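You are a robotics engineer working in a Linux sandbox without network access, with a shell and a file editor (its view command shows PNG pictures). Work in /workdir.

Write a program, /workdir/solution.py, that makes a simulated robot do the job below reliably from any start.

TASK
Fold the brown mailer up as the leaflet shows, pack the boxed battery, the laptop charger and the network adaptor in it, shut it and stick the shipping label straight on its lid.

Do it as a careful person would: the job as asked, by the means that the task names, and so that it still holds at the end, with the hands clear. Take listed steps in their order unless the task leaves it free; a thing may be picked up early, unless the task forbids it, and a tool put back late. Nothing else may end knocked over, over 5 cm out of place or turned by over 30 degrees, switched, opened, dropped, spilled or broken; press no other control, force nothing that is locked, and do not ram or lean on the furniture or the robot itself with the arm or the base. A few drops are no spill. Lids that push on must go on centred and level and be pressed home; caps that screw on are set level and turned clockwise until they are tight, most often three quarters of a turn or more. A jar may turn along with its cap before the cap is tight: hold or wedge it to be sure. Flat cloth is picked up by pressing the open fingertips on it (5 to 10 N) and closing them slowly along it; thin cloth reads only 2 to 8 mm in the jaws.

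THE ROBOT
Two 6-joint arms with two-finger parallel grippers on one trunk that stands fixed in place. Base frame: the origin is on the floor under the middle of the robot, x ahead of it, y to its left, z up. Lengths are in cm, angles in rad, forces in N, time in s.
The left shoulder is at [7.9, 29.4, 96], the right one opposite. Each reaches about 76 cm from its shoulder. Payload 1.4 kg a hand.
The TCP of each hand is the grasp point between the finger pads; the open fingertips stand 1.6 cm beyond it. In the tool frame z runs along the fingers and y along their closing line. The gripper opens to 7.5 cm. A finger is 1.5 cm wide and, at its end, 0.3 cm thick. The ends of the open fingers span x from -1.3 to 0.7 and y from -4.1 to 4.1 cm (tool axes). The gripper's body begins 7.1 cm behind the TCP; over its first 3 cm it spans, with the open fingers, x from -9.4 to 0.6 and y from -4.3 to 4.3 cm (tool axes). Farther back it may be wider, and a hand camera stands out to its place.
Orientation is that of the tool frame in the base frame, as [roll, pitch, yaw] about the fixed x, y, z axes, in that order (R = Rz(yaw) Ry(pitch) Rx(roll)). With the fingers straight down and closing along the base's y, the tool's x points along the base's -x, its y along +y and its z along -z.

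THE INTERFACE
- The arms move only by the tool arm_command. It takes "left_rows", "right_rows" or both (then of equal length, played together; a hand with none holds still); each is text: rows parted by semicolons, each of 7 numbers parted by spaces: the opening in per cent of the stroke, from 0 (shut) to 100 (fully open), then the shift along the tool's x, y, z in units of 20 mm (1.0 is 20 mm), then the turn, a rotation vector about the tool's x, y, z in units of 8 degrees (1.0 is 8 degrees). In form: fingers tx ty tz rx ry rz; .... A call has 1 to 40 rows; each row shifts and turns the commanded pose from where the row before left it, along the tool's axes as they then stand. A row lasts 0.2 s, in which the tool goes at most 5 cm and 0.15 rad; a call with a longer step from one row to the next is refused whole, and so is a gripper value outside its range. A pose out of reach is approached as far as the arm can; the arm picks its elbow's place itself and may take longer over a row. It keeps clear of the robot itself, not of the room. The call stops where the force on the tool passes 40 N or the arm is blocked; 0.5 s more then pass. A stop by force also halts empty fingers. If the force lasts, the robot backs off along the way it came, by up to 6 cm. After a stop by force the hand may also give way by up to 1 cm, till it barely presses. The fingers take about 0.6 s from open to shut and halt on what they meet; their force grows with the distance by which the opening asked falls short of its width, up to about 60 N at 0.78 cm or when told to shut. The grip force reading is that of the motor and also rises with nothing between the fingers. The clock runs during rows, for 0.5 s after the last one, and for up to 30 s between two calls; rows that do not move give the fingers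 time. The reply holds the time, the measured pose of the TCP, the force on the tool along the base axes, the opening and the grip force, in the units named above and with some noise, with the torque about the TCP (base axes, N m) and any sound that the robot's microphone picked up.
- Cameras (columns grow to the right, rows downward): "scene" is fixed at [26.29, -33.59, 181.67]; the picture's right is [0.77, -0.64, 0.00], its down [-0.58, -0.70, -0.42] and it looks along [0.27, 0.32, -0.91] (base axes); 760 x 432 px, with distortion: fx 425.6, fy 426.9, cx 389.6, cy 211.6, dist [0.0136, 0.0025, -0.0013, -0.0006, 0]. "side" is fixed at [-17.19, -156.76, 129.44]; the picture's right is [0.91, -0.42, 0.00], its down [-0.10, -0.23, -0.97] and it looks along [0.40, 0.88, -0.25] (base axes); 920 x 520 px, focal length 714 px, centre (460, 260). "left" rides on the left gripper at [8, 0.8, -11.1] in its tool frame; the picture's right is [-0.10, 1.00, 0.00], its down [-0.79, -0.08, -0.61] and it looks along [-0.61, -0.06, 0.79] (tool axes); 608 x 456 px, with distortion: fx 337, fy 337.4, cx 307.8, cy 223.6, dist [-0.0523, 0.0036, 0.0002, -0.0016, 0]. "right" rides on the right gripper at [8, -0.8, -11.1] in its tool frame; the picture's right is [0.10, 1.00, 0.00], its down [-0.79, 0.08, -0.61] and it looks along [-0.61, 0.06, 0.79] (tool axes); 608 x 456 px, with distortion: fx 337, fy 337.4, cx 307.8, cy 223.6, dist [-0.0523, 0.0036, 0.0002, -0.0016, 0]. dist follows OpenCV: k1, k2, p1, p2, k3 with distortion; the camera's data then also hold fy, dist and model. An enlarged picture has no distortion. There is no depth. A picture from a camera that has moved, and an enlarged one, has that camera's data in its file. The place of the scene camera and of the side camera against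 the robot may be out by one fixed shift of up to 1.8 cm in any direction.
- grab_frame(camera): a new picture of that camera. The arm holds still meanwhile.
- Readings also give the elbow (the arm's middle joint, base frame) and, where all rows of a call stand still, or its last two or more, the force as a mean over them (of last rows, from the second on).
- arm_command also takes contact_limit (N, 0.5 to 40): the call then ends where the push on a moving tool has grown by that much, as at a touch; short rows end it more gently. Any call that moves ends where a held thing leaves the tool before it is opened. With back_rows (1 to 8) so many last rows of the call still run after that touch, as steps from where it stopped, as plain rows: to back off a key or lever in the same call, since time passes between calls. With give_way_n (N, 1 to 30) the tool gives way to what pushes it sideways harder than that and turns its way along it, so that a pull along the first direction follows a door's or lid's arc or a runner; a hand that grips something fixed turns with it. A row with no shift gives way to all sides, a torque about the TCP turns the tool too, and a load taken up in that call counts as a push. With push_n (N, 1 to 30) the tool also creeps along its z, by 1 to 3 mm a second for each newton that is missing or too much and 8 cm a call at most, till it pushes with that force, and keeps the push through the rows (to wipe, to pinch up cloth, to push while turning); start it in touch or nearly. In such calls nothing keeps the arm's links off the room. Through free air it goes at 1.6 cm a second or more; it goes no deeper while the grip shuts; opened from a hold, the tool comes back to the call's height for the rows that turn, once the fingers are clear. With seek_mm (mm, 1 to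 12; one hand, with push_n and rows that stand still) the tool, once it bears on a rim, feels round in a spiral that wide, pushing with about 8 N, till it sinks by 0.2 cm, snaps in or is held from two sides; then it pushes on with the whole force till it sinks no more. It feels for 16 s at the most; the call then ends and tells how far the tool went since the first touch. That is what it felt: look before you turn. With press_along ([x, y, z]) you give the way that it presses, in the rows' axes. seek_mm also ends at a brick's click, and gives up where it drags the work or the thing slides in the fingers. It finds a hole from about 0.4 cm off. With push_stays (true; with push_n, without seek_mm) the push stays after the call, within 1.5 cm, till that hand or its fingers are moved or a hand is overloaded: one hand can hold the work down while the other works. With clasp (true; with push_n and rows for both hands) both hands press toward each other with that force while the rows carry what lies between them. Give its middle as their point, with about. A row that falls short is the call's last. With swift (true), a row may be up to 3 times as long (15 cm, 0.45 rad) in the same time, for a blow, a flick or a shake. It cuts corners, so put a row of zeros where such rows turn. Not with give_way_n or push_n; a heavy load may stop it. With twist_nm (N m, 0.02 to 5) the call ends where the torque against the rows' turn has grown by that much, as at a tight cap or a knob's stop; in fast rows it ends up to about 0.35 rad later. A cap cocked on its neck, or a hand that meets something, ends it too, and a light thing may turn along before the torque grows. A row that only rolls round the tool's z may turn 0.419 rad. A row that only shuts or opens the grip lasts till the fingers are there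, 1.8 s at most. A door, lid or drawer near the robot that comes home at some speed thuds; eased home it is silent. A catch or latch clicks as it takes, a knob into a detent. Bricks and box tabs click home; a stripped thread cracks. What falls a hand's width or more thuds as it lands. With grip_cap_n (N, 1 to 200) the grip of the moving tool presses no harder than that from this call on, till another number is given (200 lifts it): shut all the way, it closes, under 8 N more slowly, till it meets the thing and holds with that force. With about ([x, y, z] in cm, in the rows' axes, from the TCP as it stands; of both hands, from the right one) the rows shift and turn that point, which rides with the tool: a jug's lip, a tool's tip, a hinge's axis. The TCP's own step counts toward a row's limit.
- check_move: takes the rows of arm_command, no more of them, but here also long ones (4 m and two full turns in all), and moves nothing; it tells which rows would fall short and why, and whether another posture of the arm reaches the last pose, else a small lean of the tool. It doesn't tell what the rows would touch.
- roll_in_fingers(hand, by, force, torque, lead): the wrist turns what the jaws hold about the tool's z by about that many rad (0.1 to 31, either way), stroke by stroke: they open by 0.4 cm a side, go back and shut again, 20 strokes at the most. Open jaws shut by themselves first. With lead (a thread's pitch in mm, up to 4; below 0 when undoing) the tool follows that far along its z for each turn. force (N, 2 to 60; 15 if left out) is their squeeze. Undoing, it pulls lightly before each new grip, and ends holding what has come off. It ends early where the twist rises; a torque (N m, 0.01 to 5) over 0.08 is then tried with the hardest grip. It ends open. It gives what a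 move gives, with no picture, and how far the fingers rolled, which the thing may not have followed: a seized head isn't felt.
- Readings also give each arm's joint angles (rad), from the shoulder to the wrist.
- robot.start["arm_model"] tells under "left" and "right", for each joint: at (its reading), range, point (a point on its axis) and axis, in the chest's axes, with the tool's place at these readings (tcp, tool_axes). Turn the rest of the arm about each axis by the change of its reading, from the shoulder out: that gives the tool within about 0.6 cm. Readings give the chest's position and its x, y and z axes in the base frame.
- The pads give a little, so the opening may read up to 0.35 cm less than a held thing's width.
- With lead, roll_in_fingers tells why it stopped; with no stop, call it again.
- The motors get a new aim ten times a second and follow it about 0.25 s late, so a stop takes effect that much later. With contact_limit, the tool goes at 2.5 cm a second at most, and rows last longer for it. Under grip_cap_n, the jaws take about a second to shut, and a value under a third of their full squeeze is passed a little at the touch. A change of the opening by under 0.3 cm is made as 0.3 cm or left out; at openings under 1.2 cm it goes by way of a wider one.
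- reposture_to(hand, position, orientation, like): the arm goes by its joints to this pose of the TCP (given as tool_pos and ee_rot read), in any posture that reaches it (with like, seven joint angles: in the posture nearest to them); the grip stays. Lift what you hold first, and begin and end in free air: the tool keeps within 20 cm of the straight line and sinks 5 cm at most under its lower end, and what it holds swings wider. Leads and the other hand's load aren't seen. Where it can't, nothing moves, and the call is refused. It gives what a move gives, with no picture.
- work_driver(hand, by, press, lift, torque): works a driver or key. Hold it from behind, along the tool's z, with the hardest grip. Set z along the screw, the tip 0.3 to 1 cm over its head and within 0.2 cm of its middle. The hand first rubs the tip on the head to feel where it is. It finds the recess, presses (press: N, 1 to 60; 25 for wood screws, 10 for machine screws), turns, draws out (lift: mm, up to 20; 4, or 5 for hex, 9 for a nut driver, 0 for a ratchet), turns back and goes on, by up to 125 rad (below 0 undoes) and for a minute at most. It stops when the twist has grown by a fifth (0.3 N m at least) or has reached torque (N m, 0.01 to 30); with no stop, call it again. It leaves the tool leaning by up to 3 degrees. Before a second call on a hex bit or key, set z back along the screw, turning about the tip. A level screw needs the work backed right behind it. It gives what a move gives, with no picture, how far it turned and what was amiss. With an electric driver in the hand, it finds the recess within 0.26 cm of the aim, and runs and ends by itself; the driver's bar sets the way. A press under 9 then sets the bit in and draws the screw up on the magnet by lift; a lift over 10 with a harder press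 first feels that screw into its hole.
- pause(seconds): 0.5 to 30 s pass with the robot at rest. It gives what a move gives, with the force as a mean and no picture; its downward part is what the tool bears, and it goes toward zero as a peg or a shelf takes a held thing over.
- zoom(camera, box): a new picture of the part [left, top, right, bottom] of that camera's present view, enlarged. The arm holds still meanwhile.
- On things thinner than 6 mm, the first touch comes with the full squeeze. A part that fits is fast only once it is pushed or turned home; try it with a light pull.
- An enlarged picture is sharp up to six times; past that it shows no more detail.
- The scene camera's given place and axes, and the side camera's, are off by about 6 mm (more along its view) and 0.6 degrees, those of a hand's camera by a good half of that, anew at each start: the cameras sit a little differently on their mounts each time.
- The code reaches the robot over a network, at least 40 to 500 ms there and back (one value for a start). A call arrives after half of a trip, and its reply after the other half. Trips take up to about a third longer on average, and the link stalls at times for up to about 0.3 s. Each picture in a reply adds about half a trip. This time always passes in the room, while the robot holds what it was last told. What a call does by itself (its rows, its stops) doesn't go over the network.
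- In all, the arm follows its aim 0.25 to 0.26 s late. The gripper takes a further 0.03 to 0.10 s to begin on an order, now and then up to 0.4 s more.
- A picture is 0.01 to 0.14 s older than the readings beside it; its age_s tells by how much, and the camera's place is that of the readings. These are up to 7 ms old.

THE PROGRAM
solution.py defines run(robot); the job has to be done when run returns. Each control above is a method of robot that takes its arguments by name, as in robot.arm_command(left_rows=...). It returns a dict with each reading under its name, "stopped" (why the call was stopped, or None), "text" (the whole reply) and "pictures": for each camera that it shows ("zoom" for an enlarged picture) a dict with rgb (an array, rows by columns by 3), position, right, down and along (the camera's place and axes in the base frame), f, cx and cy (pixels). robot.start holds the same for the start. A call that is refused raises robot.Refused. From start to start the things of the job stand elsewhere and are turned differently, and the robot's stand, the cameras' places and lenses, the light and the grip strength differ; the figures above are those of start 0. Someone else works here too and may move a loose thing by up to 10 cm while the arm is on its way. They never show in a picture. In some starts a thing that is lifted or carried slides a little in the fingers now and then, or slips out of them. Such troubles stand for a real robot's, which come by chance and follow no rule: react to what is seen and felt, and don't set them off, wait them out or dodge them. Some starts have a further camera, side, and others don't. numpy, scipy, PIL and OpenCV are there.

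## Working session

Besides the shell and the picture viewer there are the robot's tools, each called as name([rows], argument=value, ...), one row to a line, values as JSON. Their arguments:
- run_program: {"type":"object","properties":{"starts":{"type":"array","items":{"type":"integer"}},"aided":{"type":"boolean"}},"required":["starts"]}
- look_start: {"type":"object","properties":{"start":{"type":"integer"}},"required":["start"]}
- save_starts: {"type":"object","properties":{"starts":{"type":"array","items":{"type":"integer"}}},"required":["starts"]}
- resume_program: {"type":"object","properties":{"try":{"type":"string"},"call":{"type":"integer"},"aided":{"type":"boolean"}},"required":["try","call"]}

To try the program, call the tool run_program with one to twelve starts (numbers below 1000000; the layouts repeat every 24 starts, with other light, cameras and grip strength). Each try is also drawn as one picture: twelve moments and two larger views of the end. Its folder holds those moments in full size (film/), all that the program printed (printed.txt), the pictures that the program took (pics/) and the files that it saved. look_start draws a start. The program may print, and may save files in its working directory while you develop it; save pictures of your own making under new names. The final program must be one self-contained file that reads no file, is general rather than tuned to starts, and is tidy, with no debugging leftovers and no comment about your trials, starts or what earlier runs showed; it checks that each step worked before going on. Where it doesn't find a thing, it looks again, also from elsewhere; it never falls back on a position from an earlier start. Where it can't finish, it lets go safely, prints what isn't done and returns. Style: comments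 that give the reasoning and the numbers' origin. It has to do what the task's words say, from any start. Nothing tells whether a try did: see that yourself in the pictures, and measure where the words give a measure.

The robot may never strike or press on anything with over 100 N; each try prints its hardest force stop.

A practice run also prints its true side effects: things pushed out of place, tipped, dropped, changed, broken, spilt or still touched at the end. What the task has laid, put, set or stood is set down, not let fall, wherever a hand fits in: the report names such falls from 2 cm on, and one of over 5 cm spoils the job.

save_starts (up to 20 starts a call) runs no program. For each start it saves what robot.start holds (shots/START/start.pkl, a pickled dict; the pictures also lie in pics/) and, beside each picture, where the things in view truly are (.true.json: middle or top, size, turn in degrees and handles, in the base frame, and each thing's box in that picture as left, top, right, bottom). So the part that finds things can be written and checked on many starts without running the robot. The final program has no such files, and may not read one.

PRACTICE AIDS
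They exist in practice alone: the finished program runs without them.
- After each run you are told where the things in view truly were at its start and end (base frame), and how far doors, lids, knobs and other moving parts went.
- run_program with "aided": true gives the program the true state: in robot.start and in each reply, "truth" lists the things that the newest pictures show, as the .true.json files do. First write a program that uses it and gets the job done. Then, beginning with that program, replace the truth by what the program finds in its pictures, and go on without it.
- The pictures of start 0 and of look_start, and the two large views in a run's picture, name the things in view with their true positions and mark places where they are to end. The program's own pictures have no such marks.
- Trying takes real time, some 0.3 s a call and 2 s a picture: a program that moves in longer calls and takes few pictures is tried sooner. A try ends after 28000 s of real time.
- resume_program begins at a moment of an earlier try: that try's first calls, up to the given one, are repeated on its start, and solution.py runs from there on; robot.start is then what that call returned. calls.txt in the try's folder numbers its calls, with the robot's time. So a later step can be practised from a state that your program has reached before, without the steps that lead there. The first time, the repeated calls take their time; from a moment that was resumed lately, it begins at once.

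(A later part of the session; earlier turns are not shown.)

```bash
cd /workdir; for s in 8 9 14 10 19 22 12; do echo "== $s"; grep -E "^ +(edge [lr]|a21|a45|again raise)" runs/144_start$s/log.txt | head -9 | cut -c5-90; done
```

```text
== 8
edge l [ 4.3 -9.9  0.1] lag [-0.6 -0.6  0.1] F [-1.  5. -1.] w3.45
a21 l [ 3.  -5.9  7. ] lag [ 0.7 -3.5 -0.7] F [-0.  2.  0.] w3.40
edge l [ 4.4 -9.9  0.2] lag [-0.7 -0.6  0.1] F [-1.  5. -2.] w3.45
a21 l [ 4.4 -8.6  5.9] lag [-0.7 -0.8  0.3] F [-1.  8.  1.] w3.45
a45 l [ 3.2 -1.3 12. ] lag [ 0.5 -4.2  0.1] F [ 0.  0. -0.] w3.40
edge l [ 4.2 -9.9  0.1] lag [-0.6 -0.6  0.2] F [-1.  5. -1.] w3.45
a21 l [ 2.6 -3.7  7.7] lag [ 1.  -5.6 -1.5] F [-0.  2. -1.] w3.40
gain raise the front wall the front edge slips off the finger
edge l [  4.1 -10.    0.1] lag [-0.4 -0.5  0.1] F [-0.  5. -1.] w3.45
== 9
edge l [  3.7 -10.    0.1] lag [-0.  -0.5  0.1] F [-0.  5. -1.] w3.31
a21 l [ 1.9 -4.1  7.7] lag [ 1.8 -5.2 -1.5] F [1. 0. 1.] w3.28
edge l [ 2.8 -7.5  0.9] lag [ 0.9 -2.9 -0.7] F [ 0.  2. -0.] w3.28
edge l [ 2.4 -6.3  1.5] lag [ 1.3 -4.2 -1.2] F [ 0.  0. -0.] w3.28
gain raise the front wall the front edge slips off the finger
edge l [  3.8 -10.    0.1] lag [-0.1 -0.5  0.2] F [-0.  5. -0.] w3.44
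a21 l [ 3.1 -6.7  6.2] lag [ 0.6 -2.7  0. ] F [-0.  3.  4.] w3.40
edge l [ 3.7 -9.9  0.2] lag [-0.1 -0.6  0. ] F [-0.  6. -1.] w3.46
a21 l [ 2. -3.  8.] lag [ 1.7 -6.4 -1.7] F [ 1. -0.  2.] w3.40
== 14
edge r [  3.8 -10.7  -0. ] lag [-0.2  0.2  0.3] F [ 0.  7. -1.] w3.46
a21 r [ 3.1 -6.4  6.5] lag [ 0.6 -2.9 -0.3] F [-0.  3.  2.] w3.40
edge r [  3.7 -10.6  -0. ] lag [-0.1  0.1  0.3] F [ 0.  7. -1.] w3.46
a21 r [ 1.9 -3.1  7.9] lag [ 1.8 -6.2 -1.6] F [ 1. -0.  2.] w3.40
edge r [  3.6 -10.3   0. ] lag [ 0.1 -0.2  0.2] F [ 0.  6. -1.] w3.45
a21 r [ 1.9 -2.5  8.4] lag [ 1.8 -6.8 -2.1] F [ 0.  1. -0.] w3.40
gain raise the front wall the front edge slips off the finger
edge r [  3.7 -10.6   0. ] lag [-0.   0.1  0.2] F [ 0.  7. -1.] w3.46
a21 r [ 2.8 -6.1  6.7] lag [ 0.9 -3.2 -0.4] F [0. 3. 2.] w3.40
== 10
edge r [  3.7 -10.1   0.2] lag [-0.1 -0.4  0. ] F [-0.  6. -2.] w3.46
a21 r [ 3.2 -6.4  6.7] lag [ 0.5 -2.9 -0.4] F [-0.  3.  2.] w3.39
edge r [  3.7 -10.    0.1] lag [-0.1 -0.5  0.2] F [-0.  6. -1.] w3.46
a21 r [ 3.9 -8.7  6.1] lag [-0.2 -0.7  0.1] F [-1.  8.  0.] w3.46
a45 r [ 3.1 -0.9 12.3] lag [ 0.6 -4.6 -0.2] F [ 0.  1. -1.] w3.39
edge r [ 3.6 -9.8  0.2] lag [ 0.1 -0.7  0.1] F [-0.  5. -1.] w3.46
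a21 r [ 3.7 -8.3  6.1] lag [-0.1 -1.   0.2] F [-1. 10. -0.] w3.50
a45 r [ 3.3 -2.1 11.8] lag [ 0.4 -3.3  0.2] F [-0.  3. -1.] w3.43
gain raise the front wall the front edge slips off the finger
== 19
edge l [  4.  -10.5   0.1] lag [-0.3 -0.   0.2] F [-0.  7. -2.] w3.43
a21 l [ 4.  -9.3  5.7] lag [-0.3 -0.   0.6] F [-0.  7.  2.] w3.47
a45 l [ 3.4 -1.7 11.9] lag [ 0.3 -3.8  0.2] F [ 0.  1. -0.] w3.39
edge l [  4.1 -10.4   0.2] lag [-0.4 -0.1  0.1] F [-0.  7. -3.] w3.43
a21 l [ 4.2 -9.   5.9] lag [-0.6 -0.4  0.3] F [-1.  9. -0.] w3.47
a45 l [ 3.8 -3.5 11.8] lag [-0.1 -2.   0.2] F [-0.  5. -3.] w3.43
edge l [  3.9 -10.3   0.2] lag [-0.2 -0.2  0.1] F [-0.  7. -2.] w3.43
a21 l [ 4.1 -8.6  6.2] lag [-0.5 -0.8  0.1] F [-1. 10. -1.] w3.47
a45 l [ 3.3 -2.2 11.3] lag [ 0.4 -3.3  0.8] F [0. 2. 0.] w3.43
== 22
edge l [  4.1 -10.    0.3] lag [-0.5 -0.5 -0. ] F [-0.  6. -2.] w3.46
a21 l [ 4.1 -8.9  5.6] lag [-0.4 -0.4  0.7] F [-0.  7.  2.] w3.46
a45 l [ 3.6 -1.8 12.1] lag [ 0.1 -3.6  0. ] F [-0.  2. -1.] w3.41
edge l [  4.  -10.    0.3] lag [-0.3 -0.5 -0. ] F [-0.  6. -3.] w3.46
a21 l [ 3.1 -3.9  7.7] lag [ 0.6 -5.4 -1.4] F [-0.  2. -0.] w3.41
edge l [ 4.2 -9.2  0.5] lag [-0.5 -1.3 -0.2] F [-1.  5. -2.] w3.43
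a21 l [ 2.5 -2.4  7.9] lag [ 1.1 -7.  -1.7] F [ 0. -0.  1.] w3.41
gain raise the front wall the front edge slips off the finger
== 12
edge r [  4.1 -10.3  -0.1] lag [-0.5 -0.2  0.3] F [-0.  6. -1.] w3.45
a21 r [ 4.1 -9.1  5.6] lag [-0.4 -0.2  0.6] F [-0.  7.  3.] w3.46
a45 r [ 3.9 -4.7 11.8] lag [-0.2 -0.8  0.3] F [-0.  5. -2.] w3.44
```

```bash
cd /workdir; ls; wc src/*; ls exp dev | head -100
```

```text
build.py
dev
exp
old
pics
runs
shots
solution.py
src
start0
   205   1122   7773 src/10_geom.py
    84    496   3809 src/20_mailer.py
    65    377   2774 src/25_body.py
   180   1336  10832 src/28_vision.py
   191   1154   9455 src/30_motion.py
   180   1188   9875 src/40_cell.py
   245   1466  11565 src/45_survey.py
   135    928   7020 src/48_track.py
   164    793   6654 src/50_hand.py
   193   1211   9146 src/53_items.py
   187   1304   9948 src/56_place.py
   369   2392  18448 src/60_fold.py
    86    549   4095 src/65_pack.py
   153    798   6773 src/70_close.py
   156   1095   7838 src/80_label.py
    54    177   1720 src/90_run.py
  2647  16386 127725 total
dev:
b
brief.sh
cal6.pkl
calfit.py
calmodel.py
calsave.py
dry.py
e1.py
ed.py
grid.py
hand.py
ins.py
insdata.py
kin0.py
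lab.sh
last
last.sh
layouts.py
lib.py
log
names.py
opt.py
ov.py
p1.py
plan.py
probe.py
py
rect.py
sheet.py
state.py
stiff.py
t1.py
t2.py
t3.py
t4.py
t5.py
t6.py
tops.py
trk_eval.py
util.py
x.sh

exp:
a.py
c.py
dbg.py
k.py
l.py
l2.py
l3.py
r.py
sv.py
trk.py
```

```bash
cd /workdir; cat src/60_fold.py
```

```text
# ---------------------------------------------------------------------------
# Leaflet step 2: the front and back walls
# ---------------------------------------------------------------------------
HOLD_BACK_WALL = tool((4.4, 8.7, 0.3), (-47, 2, 94))
HOLD_MIDDLE = tool((1, 0, 0.3), (-11, 3, 17))
HOLD_INNER_WALL = tool((20.5, 0, 0.3), (-40, 0, 90))
FRONT_LEANS = {0: (-16, 35, 90), 90: (-22, 40, 90)}
FRONT_UP = Fold("front", "front", (5, -10.5, -0.5), FRONT_LEANS, 26)
BEFORE_FRONT = tool((5, -13.8, 0.5), (-16, 16, 90))
FRONT_OVER = Fold("front", "front", (-4, -10.9, -0.5), FRONT_LEANS, 24)
# The back wall is raised by the flap's edge, with the side of a finger 2.8 cm above its tip.
BACK_UP = Fold("back", "flap", (8.7, 24.5, -0.9), {12: (-42, 34, -15), 60: (-62, 22, -15), 100: (-55, 5, -15)},
               28, tip=np.array([0.3, 0, -1.2]))


def at_front_edge(angle, radius=17.02):
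    """An open finger's pad against the front edge, which swings about the back crease. The edge is only 3 mm high,
    so the finger stands nearly upright and is turned till its lowest corner is sure to touch first."""
    point = (4, 4.9 - radius * math.cos(rad(angle)), radius * math.sin(rad(angle)) + 0.05)
    return one_finger(point, (-5, 6 - 0.15 * angle, 101), 45, -Y)


def crack(hand):
    """No finger gets under flat card, but a rubber pad pressed against its edge lifts it by friction.
    That bends the back crease, after which the front edge stays clear of the table."""
    def rising(angle, force):
        force = np.interp(angle, (3, 12, 30, 45), (7, force, force, min(force, 9.5)))
        return at_front_edge(angle), rot(-X * rad(angle)) @ (0, force, 2)

    before = at_front_edge(0, 18.2)
    # A stiff crease needs more friction, but a hard push buckles a soft blank and shifts any.
    for force in (8, 10, 11.5):
        hand.go(shifted(before, UP * 3), 45, margin=1.5)
        # The joints' friction takes up some 3 N, so it needs more to be sure that the tip is right down.
        hand.move([before, (before, -8 * UP), (before, -8 * UP)], 4)
        hand.move([(at_front_edge(0), (0, 2, -7)), (at_front_edge(0), (0, 7, -6)), (at_front_edge(0), (0, 7, -3))], 3)
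        say(hand, "edge")
        # Once the edge has slipped off the pad, nothing stands against the push and the hand runs ahead.
        for angles in ((3, 9, 15, 21), (27, 33, 39, 45, 45)):
            if np.linalg.norm(hand.lag()) < 1.8:
                hand.move([rising(angle, force) for angle in angles], 12)
                say(hand, "a%d" % angles[-1])
        if np.linalg.norm(hand.lag()) < 1.8:
            return hand.move([at_front_edge(45), at_front_edge(25, 18.5), at_front_edge(14, 19)], 8)
        note("slip")
        hand.move([shifted(hand.aim, UP * 3)], 8)
    raise Trouble("the front edge slips off the finger")


def under_front(angle, front):
    """Shut fingertips under the front wall, which swings with the bottom about the back crease."""
    F = panel_frames({"bottom": angle, "front": front})["front"]
    point = np.maximum(apply(F, (5, -10.6, -0.55)), (-np.inf, -np.inf, 0.6))
    return tool(point, (-16, 35 + 0.15 * angle, 90)), F[:3, 2] * 2 * (angle > 0)


def hold_flat(hand):
    """Press the mailer on the table by the far part of an end wall. If it has tipped up, the fingers follow it down."""
    tilt = rad(hand.cell.angles["bottom"])
    hand.press(HOLD_INNER_WALL, 25, max(100 - 120 * abs(tilt), 55), (0, 8 - 8 * math.cos(tilt), 4 + 8 * math.sin(tilt)))
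    hand.cell.angles["bottom"] = 0


def raise_front(cell, hand, count):
    cell.back_off()
    holder, front = hand.other, max(cell.angles["front"] - 5, 0)
    holder.press(HOLD_BACK_WALL, 20)
    holder.move([(HOLD_BACK_WALL, (0, -4, -21))])
    if cell.angles["front"] + cell.angles["bottom"] < 9:
        crack(hand)
        hand.move([shifted(BEFORE_FRONT, UP * 2.5)], 8, 0)
    else:
        hand.go(shifted(BEFORE_FRONT, UP * 2.5), 0, margin=1.5)
    hand.move([BEFORE_FRONT, under_front(0, 0)], 4)
    # The back crease has to be bent so far that the lid stays off the table for all its weight.
    angles = np.linspace(0, 56 + 3 * count, 8)
    hand.move([under_front(angle, front) for angle in angles], 10)
    cell.arms.wait(2 + 2 * count)
    say(hand, "tipped")
    hand.move([under_front(angle, front) for angle in angles[::-1]], 12)
    cell.angles.update(bottom=20, back=20)
    holder.draw_off(UP * 5)
    holder.move([shifted(HOLD_MIDDLE, UP * 5), shifted(HOLD_MIDDLE, UP * 3)])
    holder.move([HOLD_MIDDLE, (HOLD_MIDDLE, -20 * UP)], 4)
    say(hand, "under")
    hand.move(FRONT_UP.sweep((5 + front, 0.5), (30 + front / 2, 1.2), (60, 1)), 5)
    FRONT_UP.lead(hand, 60, 90, ([0], [1]))
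    say(hand, "apex")
    hand.move(FRONT_UP.sweep((90, 1), (35, 0)), 10)
    cell.angles.update(bottom=0, front=42)
    hand.draw_off((2, -3, 3))
    # The hands change parts, so that the mailer is never let go.
    hold_flat(hand)
    holder.leave(UP * 5)


def behind_lid(back, lid, panel, point, lean, moment, drag=0.0):
    F = panel_frames({"back": back, "lid": lid})[panel]
    return tool(apply(F, (*point, -0.5)), lean), (F[:3, 2] - drag * F[:3, 1]) * moment / (point[1] - 4.9)


# Past upright the lid would take the bend in place of the back crease, so the finger slides down to the wall.
BACK_OVER = [behind_lid(*row) for row in (
    (104, 10, "flap", (6.5, 23.5), (-42, -8, -15), 30), (112, 8, "lid", (6, 19.5), (-37, -12, -15), 30, 0.4),
    (122, 4, "lid", (5, 15), (-33, -12, -15), 30, 0.4), (131, 0, "back", (3, 11.6), (-28, -12, -15), 30, 0.4),
    (138, 0, "back", (3, 11.4), (-28, -8, -15), 50), (144, 0, "back", (3, 11.4), (-28, -4, -15), 90))]
BACK_EASED = [behind_lid(*row) for row in (
    (130, 0, "back", (3, 11.4), (-28, -8, -15), 20), (112, 0, "lid", (5, 15), (-33, -12, -15), 10),
    (95, 0, "flap", (6.5, 23.5), (-42, -8, -15), 3), (70, 0, "flap", (8, 23.5), (-55, 0, -15), 0))]


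def get_behind_lid(cell, hand):
    """Come in from the side, behind the leaning lid; gives the angle at which the finger then stands."""
    angle = np.clip(cell.angles["back"] + cell.angles["lid"] * 0.6 - 9, 10, 70)
    hand.go(shifted(BACK_UP.pose(angle), X * np.interp(angle, (10, 40), (4.5, 7))), 0)
    hand.move([BACK_UP.pose(angle)], 8)
    return angle


def overbend_back(cell, hand):
    hold_flat(hand.other)
    angle = get_behind_lid(cell, hand)
    hand.move(BACK_UP.sweep((angle, 0), (angle + 20, 1), (105, 1)), 12)
    hand.move(BACK_OVER, 8)
    cell.arms.wait(4)  # a crease goes on yielding for some seconds
    say(hand, "apex")
    hand.move(BACK_EASED, 12)
    cell.angles.update(back=80, lid=2)
    hand.leave(X * 10)


def overbend_front(cell, hand):
    hold_flat(hand.other)
    angle = max(cell.angles["front"] - 25, 10)
    hand.go(shifted(FRONT_OVER.pose(angle), (0, -2.5, 1)), 0, margin=1.5)
    hand.move(FRONT_OVER.sweep((angle, 0), (90, 1), (133, 1.3)), 12)
    hand.move(FRONT_OVER.sweep((133, 1.3), (143, 3.3)), 8)
    cell.arms.wait(4)
    say(hand, "apex")
    hand.move(FRONT_OVER.sweep((143, 2), (70, 0)))
    cell.angles["front"] = 82
    hand.leave((0, -2, 5))


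def wall_needs(side):
    """One hand raises the front wall and then holds the mailer, while the other one sets both walls."""
    return ([(side, T) for T in (at_front_edge(0, 18.2), BEFORE_FRONT, FRONT_UP.pose(0), HOLD_INNER_WALL)]
            + [(OTHER[side], T) for T in (HOLD_BACK_WALL, shifted(BACK_UP.pose(10), X * 4.5), BACK_UP.pose(35),
                                          FRONT_OVER.pose(20), BACK_OVER[-1][0])])


def fold_walls(cell):
    hand = Hand(cell, max(SIDES, key=lambda side: best_place(cell, wall_needs(side))[1]))
    make_room(cell, wall_needs(hand.side))
    fold_until(cell, "raise the front wall", dict(front=28, back=7), ["lid"], lambda n: raise_front(cell, hand, n))
    fold_until(cell, "set the back wall", dict(back=66, lid=-20), ["flap", "left back ear", "right back ear"],
               lambda _: overbend_back(cell, hand.other))
    fold_until(cell, "set the front wall", dict(front=70), [], lambda _: overbend_front(cell, hand.other))
    hand.leave(UP * 4)


# ---------------------------------------------------------------------------
# Leaflet steps 3 to 5: ears, outer walls, inner walls. One hand holds the
# mailer by its front wall or by its lid, which also keeps that wall upright.
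# ---------------------------------------------------------------------------
WAY_OFF = {"front": (1, -0.5, 6), "lid": (9.5, 0, 1.5)}


def on_front_wall(angle):
    return tool(on_panel("front", (6, -9.1, 0), {"front": angle}), rot(X * rad(90 - angle)) @ axes(-20, 0, 90))


def on_lid(lid, back=89):
    """Pinching the lid's edge, between its hinge and the wing."""
    turned = panel_frames({"back": back, "lid": lid})["lid"] @ inv(panel_frames({"back": 90})["lid"])
    return turned @ tool((7.8, 4.9, 12), (-63, -1, -90))


def pinch(hand, panel="front", angle=88):
    """Take hold of the front wall or the lid, stand that wall at an angle, and press the mailer on the table with it."""
    cell, wall = hand.cell, "front" if panel == "front" else "back"
    if (cell.pinching, cell.pinched) != (hand.side, panel):
        unpinch(cell)
        T = on_front_wall(cell.angles[wall]) if panel == "front" else on_lid(cell.angles["lid"], cell.angles[wall])
        hand.go(shifted(T, WAY_OFF[panel]), 55, margin=1.5)
        hand.move([T], 10)
        hand.set_opening(0, 4, grip_cap_n=200)
        cell.pinching, cell.pinched = hand.side, panel
        if not 0.1 < cell.arms.width(hand.side) < 0.5:
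            raise Trouble("the %s is not between the fingers" % panel)
    elif abs(cell.angles[wall] - angle) < 2.5:
        return
    held, force = (on_front_wall(angle), 15) if panel == "front" else (on_lid(0, angle), 10)
    hand.move([(held, cell.arms.push[hand.side][2] * UP), (held, -force * UP)], 8)
    cell.angles.update({wall: angle, "lid": cell.angles["lid"] * (panel == "front")})


def unpinch(cell):
    if cell.pinching:
        hand, cell.pinching = Hand(cell, cell.pinching), None
        hand.move([hand.aim])
        hand.set_opening(45)
        hand.leave(WAY_OFF[cell.pinched])
        inspect(cell, ["front"] if cell.pinched == "front" else ["back", "lid"])


def ear_fold(wall, angle=88):
    y, lean = (-6.8, (-58, 15, -10)) if wall == "front" else (6.8, (-55, 35, -30))
    return Fold("right %s ear" % wall, "right %s ear" % wall, (13.1, y, -0.6), {0: lean}, 9, {wall: angle})


def fold_ear(cell, hand, wall, count):
    # Past upright a wall would lower its ear onto the flat end wall, where it jams. By the lid it is held less surely.
    pinch(hand.other, *(("front", 88 - 4 * count) if wall == "front" else ("lid", 85 - 4 * count)))
    name = hand.own(wall + " ear")
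    fold, first = ear_fold(wall, cell.angles[wall]), min(cell.angles[name] - 25, 45)
    hand.go(shifted(fold.pose(first), (3, 0, 1)), 0, margin=1.5)
    hand.move(fold.sweep((first, 0), (first + 45, 1), (90, 1), (138, 1 + 0.5 * count)), 6)
    cell.arms.wait(3)
    say(hand, "apex")
    hand.move(fold.sweep((138, 1), (65, 0)), 10)
    cell.angles[name] = 85
    hand.leave((6, 0, 3))


def fold_ears(cell, hand, walls):
    make_room(cell, end_needs(hand.side) + [(hand.other.side, shifted(on_lid(0), WAY_OFF["lid"]))], hand.other.side)
    for wall in walls:
        fold_until(cell, "fold in the %s %s ear" % (hand.side, wall), {hand.own(wall + " ear"): 60}, [],
                   lambda n: fold_ear(cell, hand, wall, n))


def behind_end_wall(outer, roll, y, lean=(-52, 20, -8), force=0.0, opening=0):
    """The inner finger on the outside of the inner wall, near its end; roll is the bend of the two top creases."""
    F = panel_frames({"right outer": outer, "right top": roll / 2, "right inner": roll / 2})["right inner"]
    point = apply(F, (np.interp(roll, (10, 60), (23.3, 22.6)), y, -0.5))
    point[2] = max(point[2], 1.0)  # pushed along the table, the fingertip would dig in
    return one_finger(point, lean, opening, -X), F[:3, 2] * force, opening


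def rolling(outer, roll, force=0.0):
    """The fingers open as they roll the inner wall over, so that one of them stays outside the outer wall."""
    share, upright = np.interp(roll, (10, 90), (0, 1)), np.interp(outer, (45, 90), (0, 1))
    return behind_end_wall(outer, roll, 0.8 + 1.2 * share, (-52 + 32 * share * upright, 28 + 5 * (upright + share), 8 * share - 8),
                           force, np.clip((roll - 10) * 2.5, 0, 100))


def raise_end_wall(cell, hand, count):
    """The holding hand lifts the whole mailer a little, so that a finger gets under the flat wall."""
    holder, under = hand.other, behind_end_wall(0, 0, -2)[0]
    pinch(holder)
    hand.go(shifted(under, (4, 0, 3)), 0, margin=1.5)
    hand.move([shifted(under, X * 4)], 8)
    held = holder.aim
    holder.move([held, shifted(held, UP * (4.6 + count))], 6)
    hand.move([under], 10)
    holder.move([held, (held, -15 * UP)], 5)
    say(hand, "under")
    hand.move([behind_end_wall(a, 0, -2, force=1.3) for a in range(5, 96, 10)], 8)
    cell.arms.wait(2)
    say(hand, "apex")
    hand.move([behind_end_wall(a, 0, -2) for a in range(85, 24, -10)])
    cell.angles[hand.own("outer")] = 36
    hand.leave((4, 0, 1))


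def straighten_back(cell, hand):
    angle = get_behind_lid(cell, hand)
    hand.move(BACK_UP.sweep((angle, 0), (96, 0.6)))
    say(hand, "apex", BACK_UP.tip)
    hand.move(BACK_UP.sweep((96, 0.5), (72, 0)))
    cell.angles["back"] = 84
    hand.leave(X * 10)


def astride_end_wall(angle, reach, push=(0, 0, 0), opening=None, tx=0):
    """One finger outside the upright outer wall, the other on the inner wall, which hangs from its top
    at an angle below level, at some reach from there."""
    x, _, z = np.array([9.63, 0, 7.45]) + rot(-Y * rad(angle)) @ (-reach, 0, 0.15)
    opening = opening or (10.47 - x) / STROKE
    return one_finger((x, 2.5, z), (tx, 40, 0), opening, -X), push, opening


def below_end_wall(outer, force=0.0):
    """The outer one of the open fingers on the outside of the outer wall."""
    F = panel_frames({"right outer": outer})["right outer"]
    lean = between(outer, (70, 90), ((-52, 28, -8), (-25, 38, 0)))
    return one_finger(apply(F, (15.7, 2, -0.3)), lean, 100, X), F[:3, 2] * force


def roll_end_wall(cell, hand):
    first = max(cell.angles[hand.own("outer")] - 22, 8)
    if cell.angles[hand.own("top")] + cell.angles[hand.own("inner")] < 50:
        hand.go(shifted(rolling(first, 0)[0], (4, 0, 0.5)), 0, margin=1.5)
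        hand.move([rolling(a, 0) for a in np.linspace(first, 40, 4)] + [rolling(a, 5, 1.3) for a in range(55, 96, 10)], 10)
        say(hand, "up")
        hand.move([rolling(90, roll, 2.5) for roll in range(10, 101, 10)], 6)
    else:
        # A wall that has sprung open again stands half rolled; pushed by its end, it would jam on the ears.
        hand.go(shifted(below_end_wall(first)[0], (5, 0, 1)), 100, margin=1.5)
        hand.move([below_end_wall(a, a / 30) for a in np.linspace(first, 90, 8)], 6)
    say(hand, "rolled")
    hand.move([astride_end_wall(*row) for row in (
        (15, 4.5, (0, 0, -3), 80, -10), (25, 4.4, (-1, 0, -4), 67), (45, 4.6, (-2, 0, -4)),
        (58, 5, (-2, 0, -3)), (70, 5, (-1, 0, -2)), (80, 4.9), (90, 4.9))], 3)


def lock_end_wall(cell, hand, count):
    # The ear of a leaning back wall stands so high that it keeps the tab from its slot, and lifting the mailer
    # has let that wall sag. Once one end is locked, it holds the front wall and mostly the back wall too.
    first = cell.angles[hand.other.own("outer")] < 80
    pinch(hand.other, "front" if first or cell.angles["back"] > 84 else "lid", 89)
    if first and (count == 0 or cell.angles["back"] < 83):
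        straighten_back(cell, hand)
    cell.arms.clicked = False
    T = astride_end_wall(90, 5.2)[0]
    # A wall that is down but not locked stays where it is by friction.
    if cell.angles[hand.own("outer")] > 80 and cell.angles[hand.own("top")] + cell.angles[hand.own("inner")] > 160:
        hand.go(T @ pose(p=-UP * 9), 40, margin=1.5)
        hand.move([T], 6)
    else:
        roll_end_wall(cell, hand)
    # Right down, the two walls and the ears between them read 0.85 cm. Low fingers have the most leverage for that.
    for _ in range(3):
        hand.set_opening(0, 4)
        shut = cell.arms.width(hand.side)
        say(hand, "shut")
        if not 1.1 < shut < 2.2:
            break
        hand.move([hand.aim] * 2 + [shifted(T, -0.3 * UP)] * 2, 4, (shut + 0.6) / STROKE)
    if not 0.5 < shut < 1.6 or np.linalg.norm(hand.lag()) > 2:
        raise Trouble("the end wall is not between the fingers")
    # The tab drops into its slot once the wall's top is pressed down (by the palm) and the walls are squeezed.
    hand.move([T] * 3, opening=22)
    snug = (shut + 0.06) / STROKE
    for force, opening in ((5, 22), (5, snug), (28, snug), (28, 22), (28, shut / STROKE), (28, 22), (32, snug), (32, snug - 2)):
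        hand.move([(T, wrench(T, -force * UP, np.array([0.3, 0, -7.0])))] * 2, opening=opening)
        if cell.arms.clicked:
            break
    say(hand, "locked %s" % force)
    hand.set_opening(22)
    hand.move([T])
    hand.set_opening(40, 2)
    cell.angles.update({hand.own(part): 90 for part in ("outer", "top", "inner", "front ear", "back ear")})
    hand.leave(T[:3, 2] * -9)


def end_needs(side):
    return [(OTHER[side], on_front_wall(88))] + [(side, T) for T in (
        shifted(ear_fold("front").pose(-25), (3, 0, 1)), shifted(ear_fold("back").pose(-25), (3, 0, 1)),
        shifted(behind_end_wall(0, 0, -2)[0], X * 4), shifted(rolling(15, 0)[0], X * 4), astride_end_wall(90, 5)[0])]


def raise_end(cell, hand):
    make_room(cell, end_needs(hand.side), hand.other.side)
    fold_until(cell, "raise the %s wall" % hand.side, {hand.own("outer"): 18}, ["back"], lambda n: raise_end_wall(cell, hand, n))


def roll_end(cell, hand):
    def look():
        # A click vouches for the inner wall, which is hard to see.
        inspect(cell, ["back", *map(hand.own, ("outer",) if cell.arms.clicked else ("outer", "top", "inner"))])

    leaning = [(hand.side, T) for T in (shifted(BACK_UP.pose(60), X * 7), BACK_UP.pose(96)) if cell.angles["back"] < 85]
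    make_room(cell, end_needs(hand.side) + leaning, hand.other.side)
    until(cell, "lock the %s wall" % hand.side, lambda: cell.arms.clicked and cell.angles[hand.own("outer")] > 80,
          lambda n: lock_end_wall(cell, hand, n), look, 6)
```

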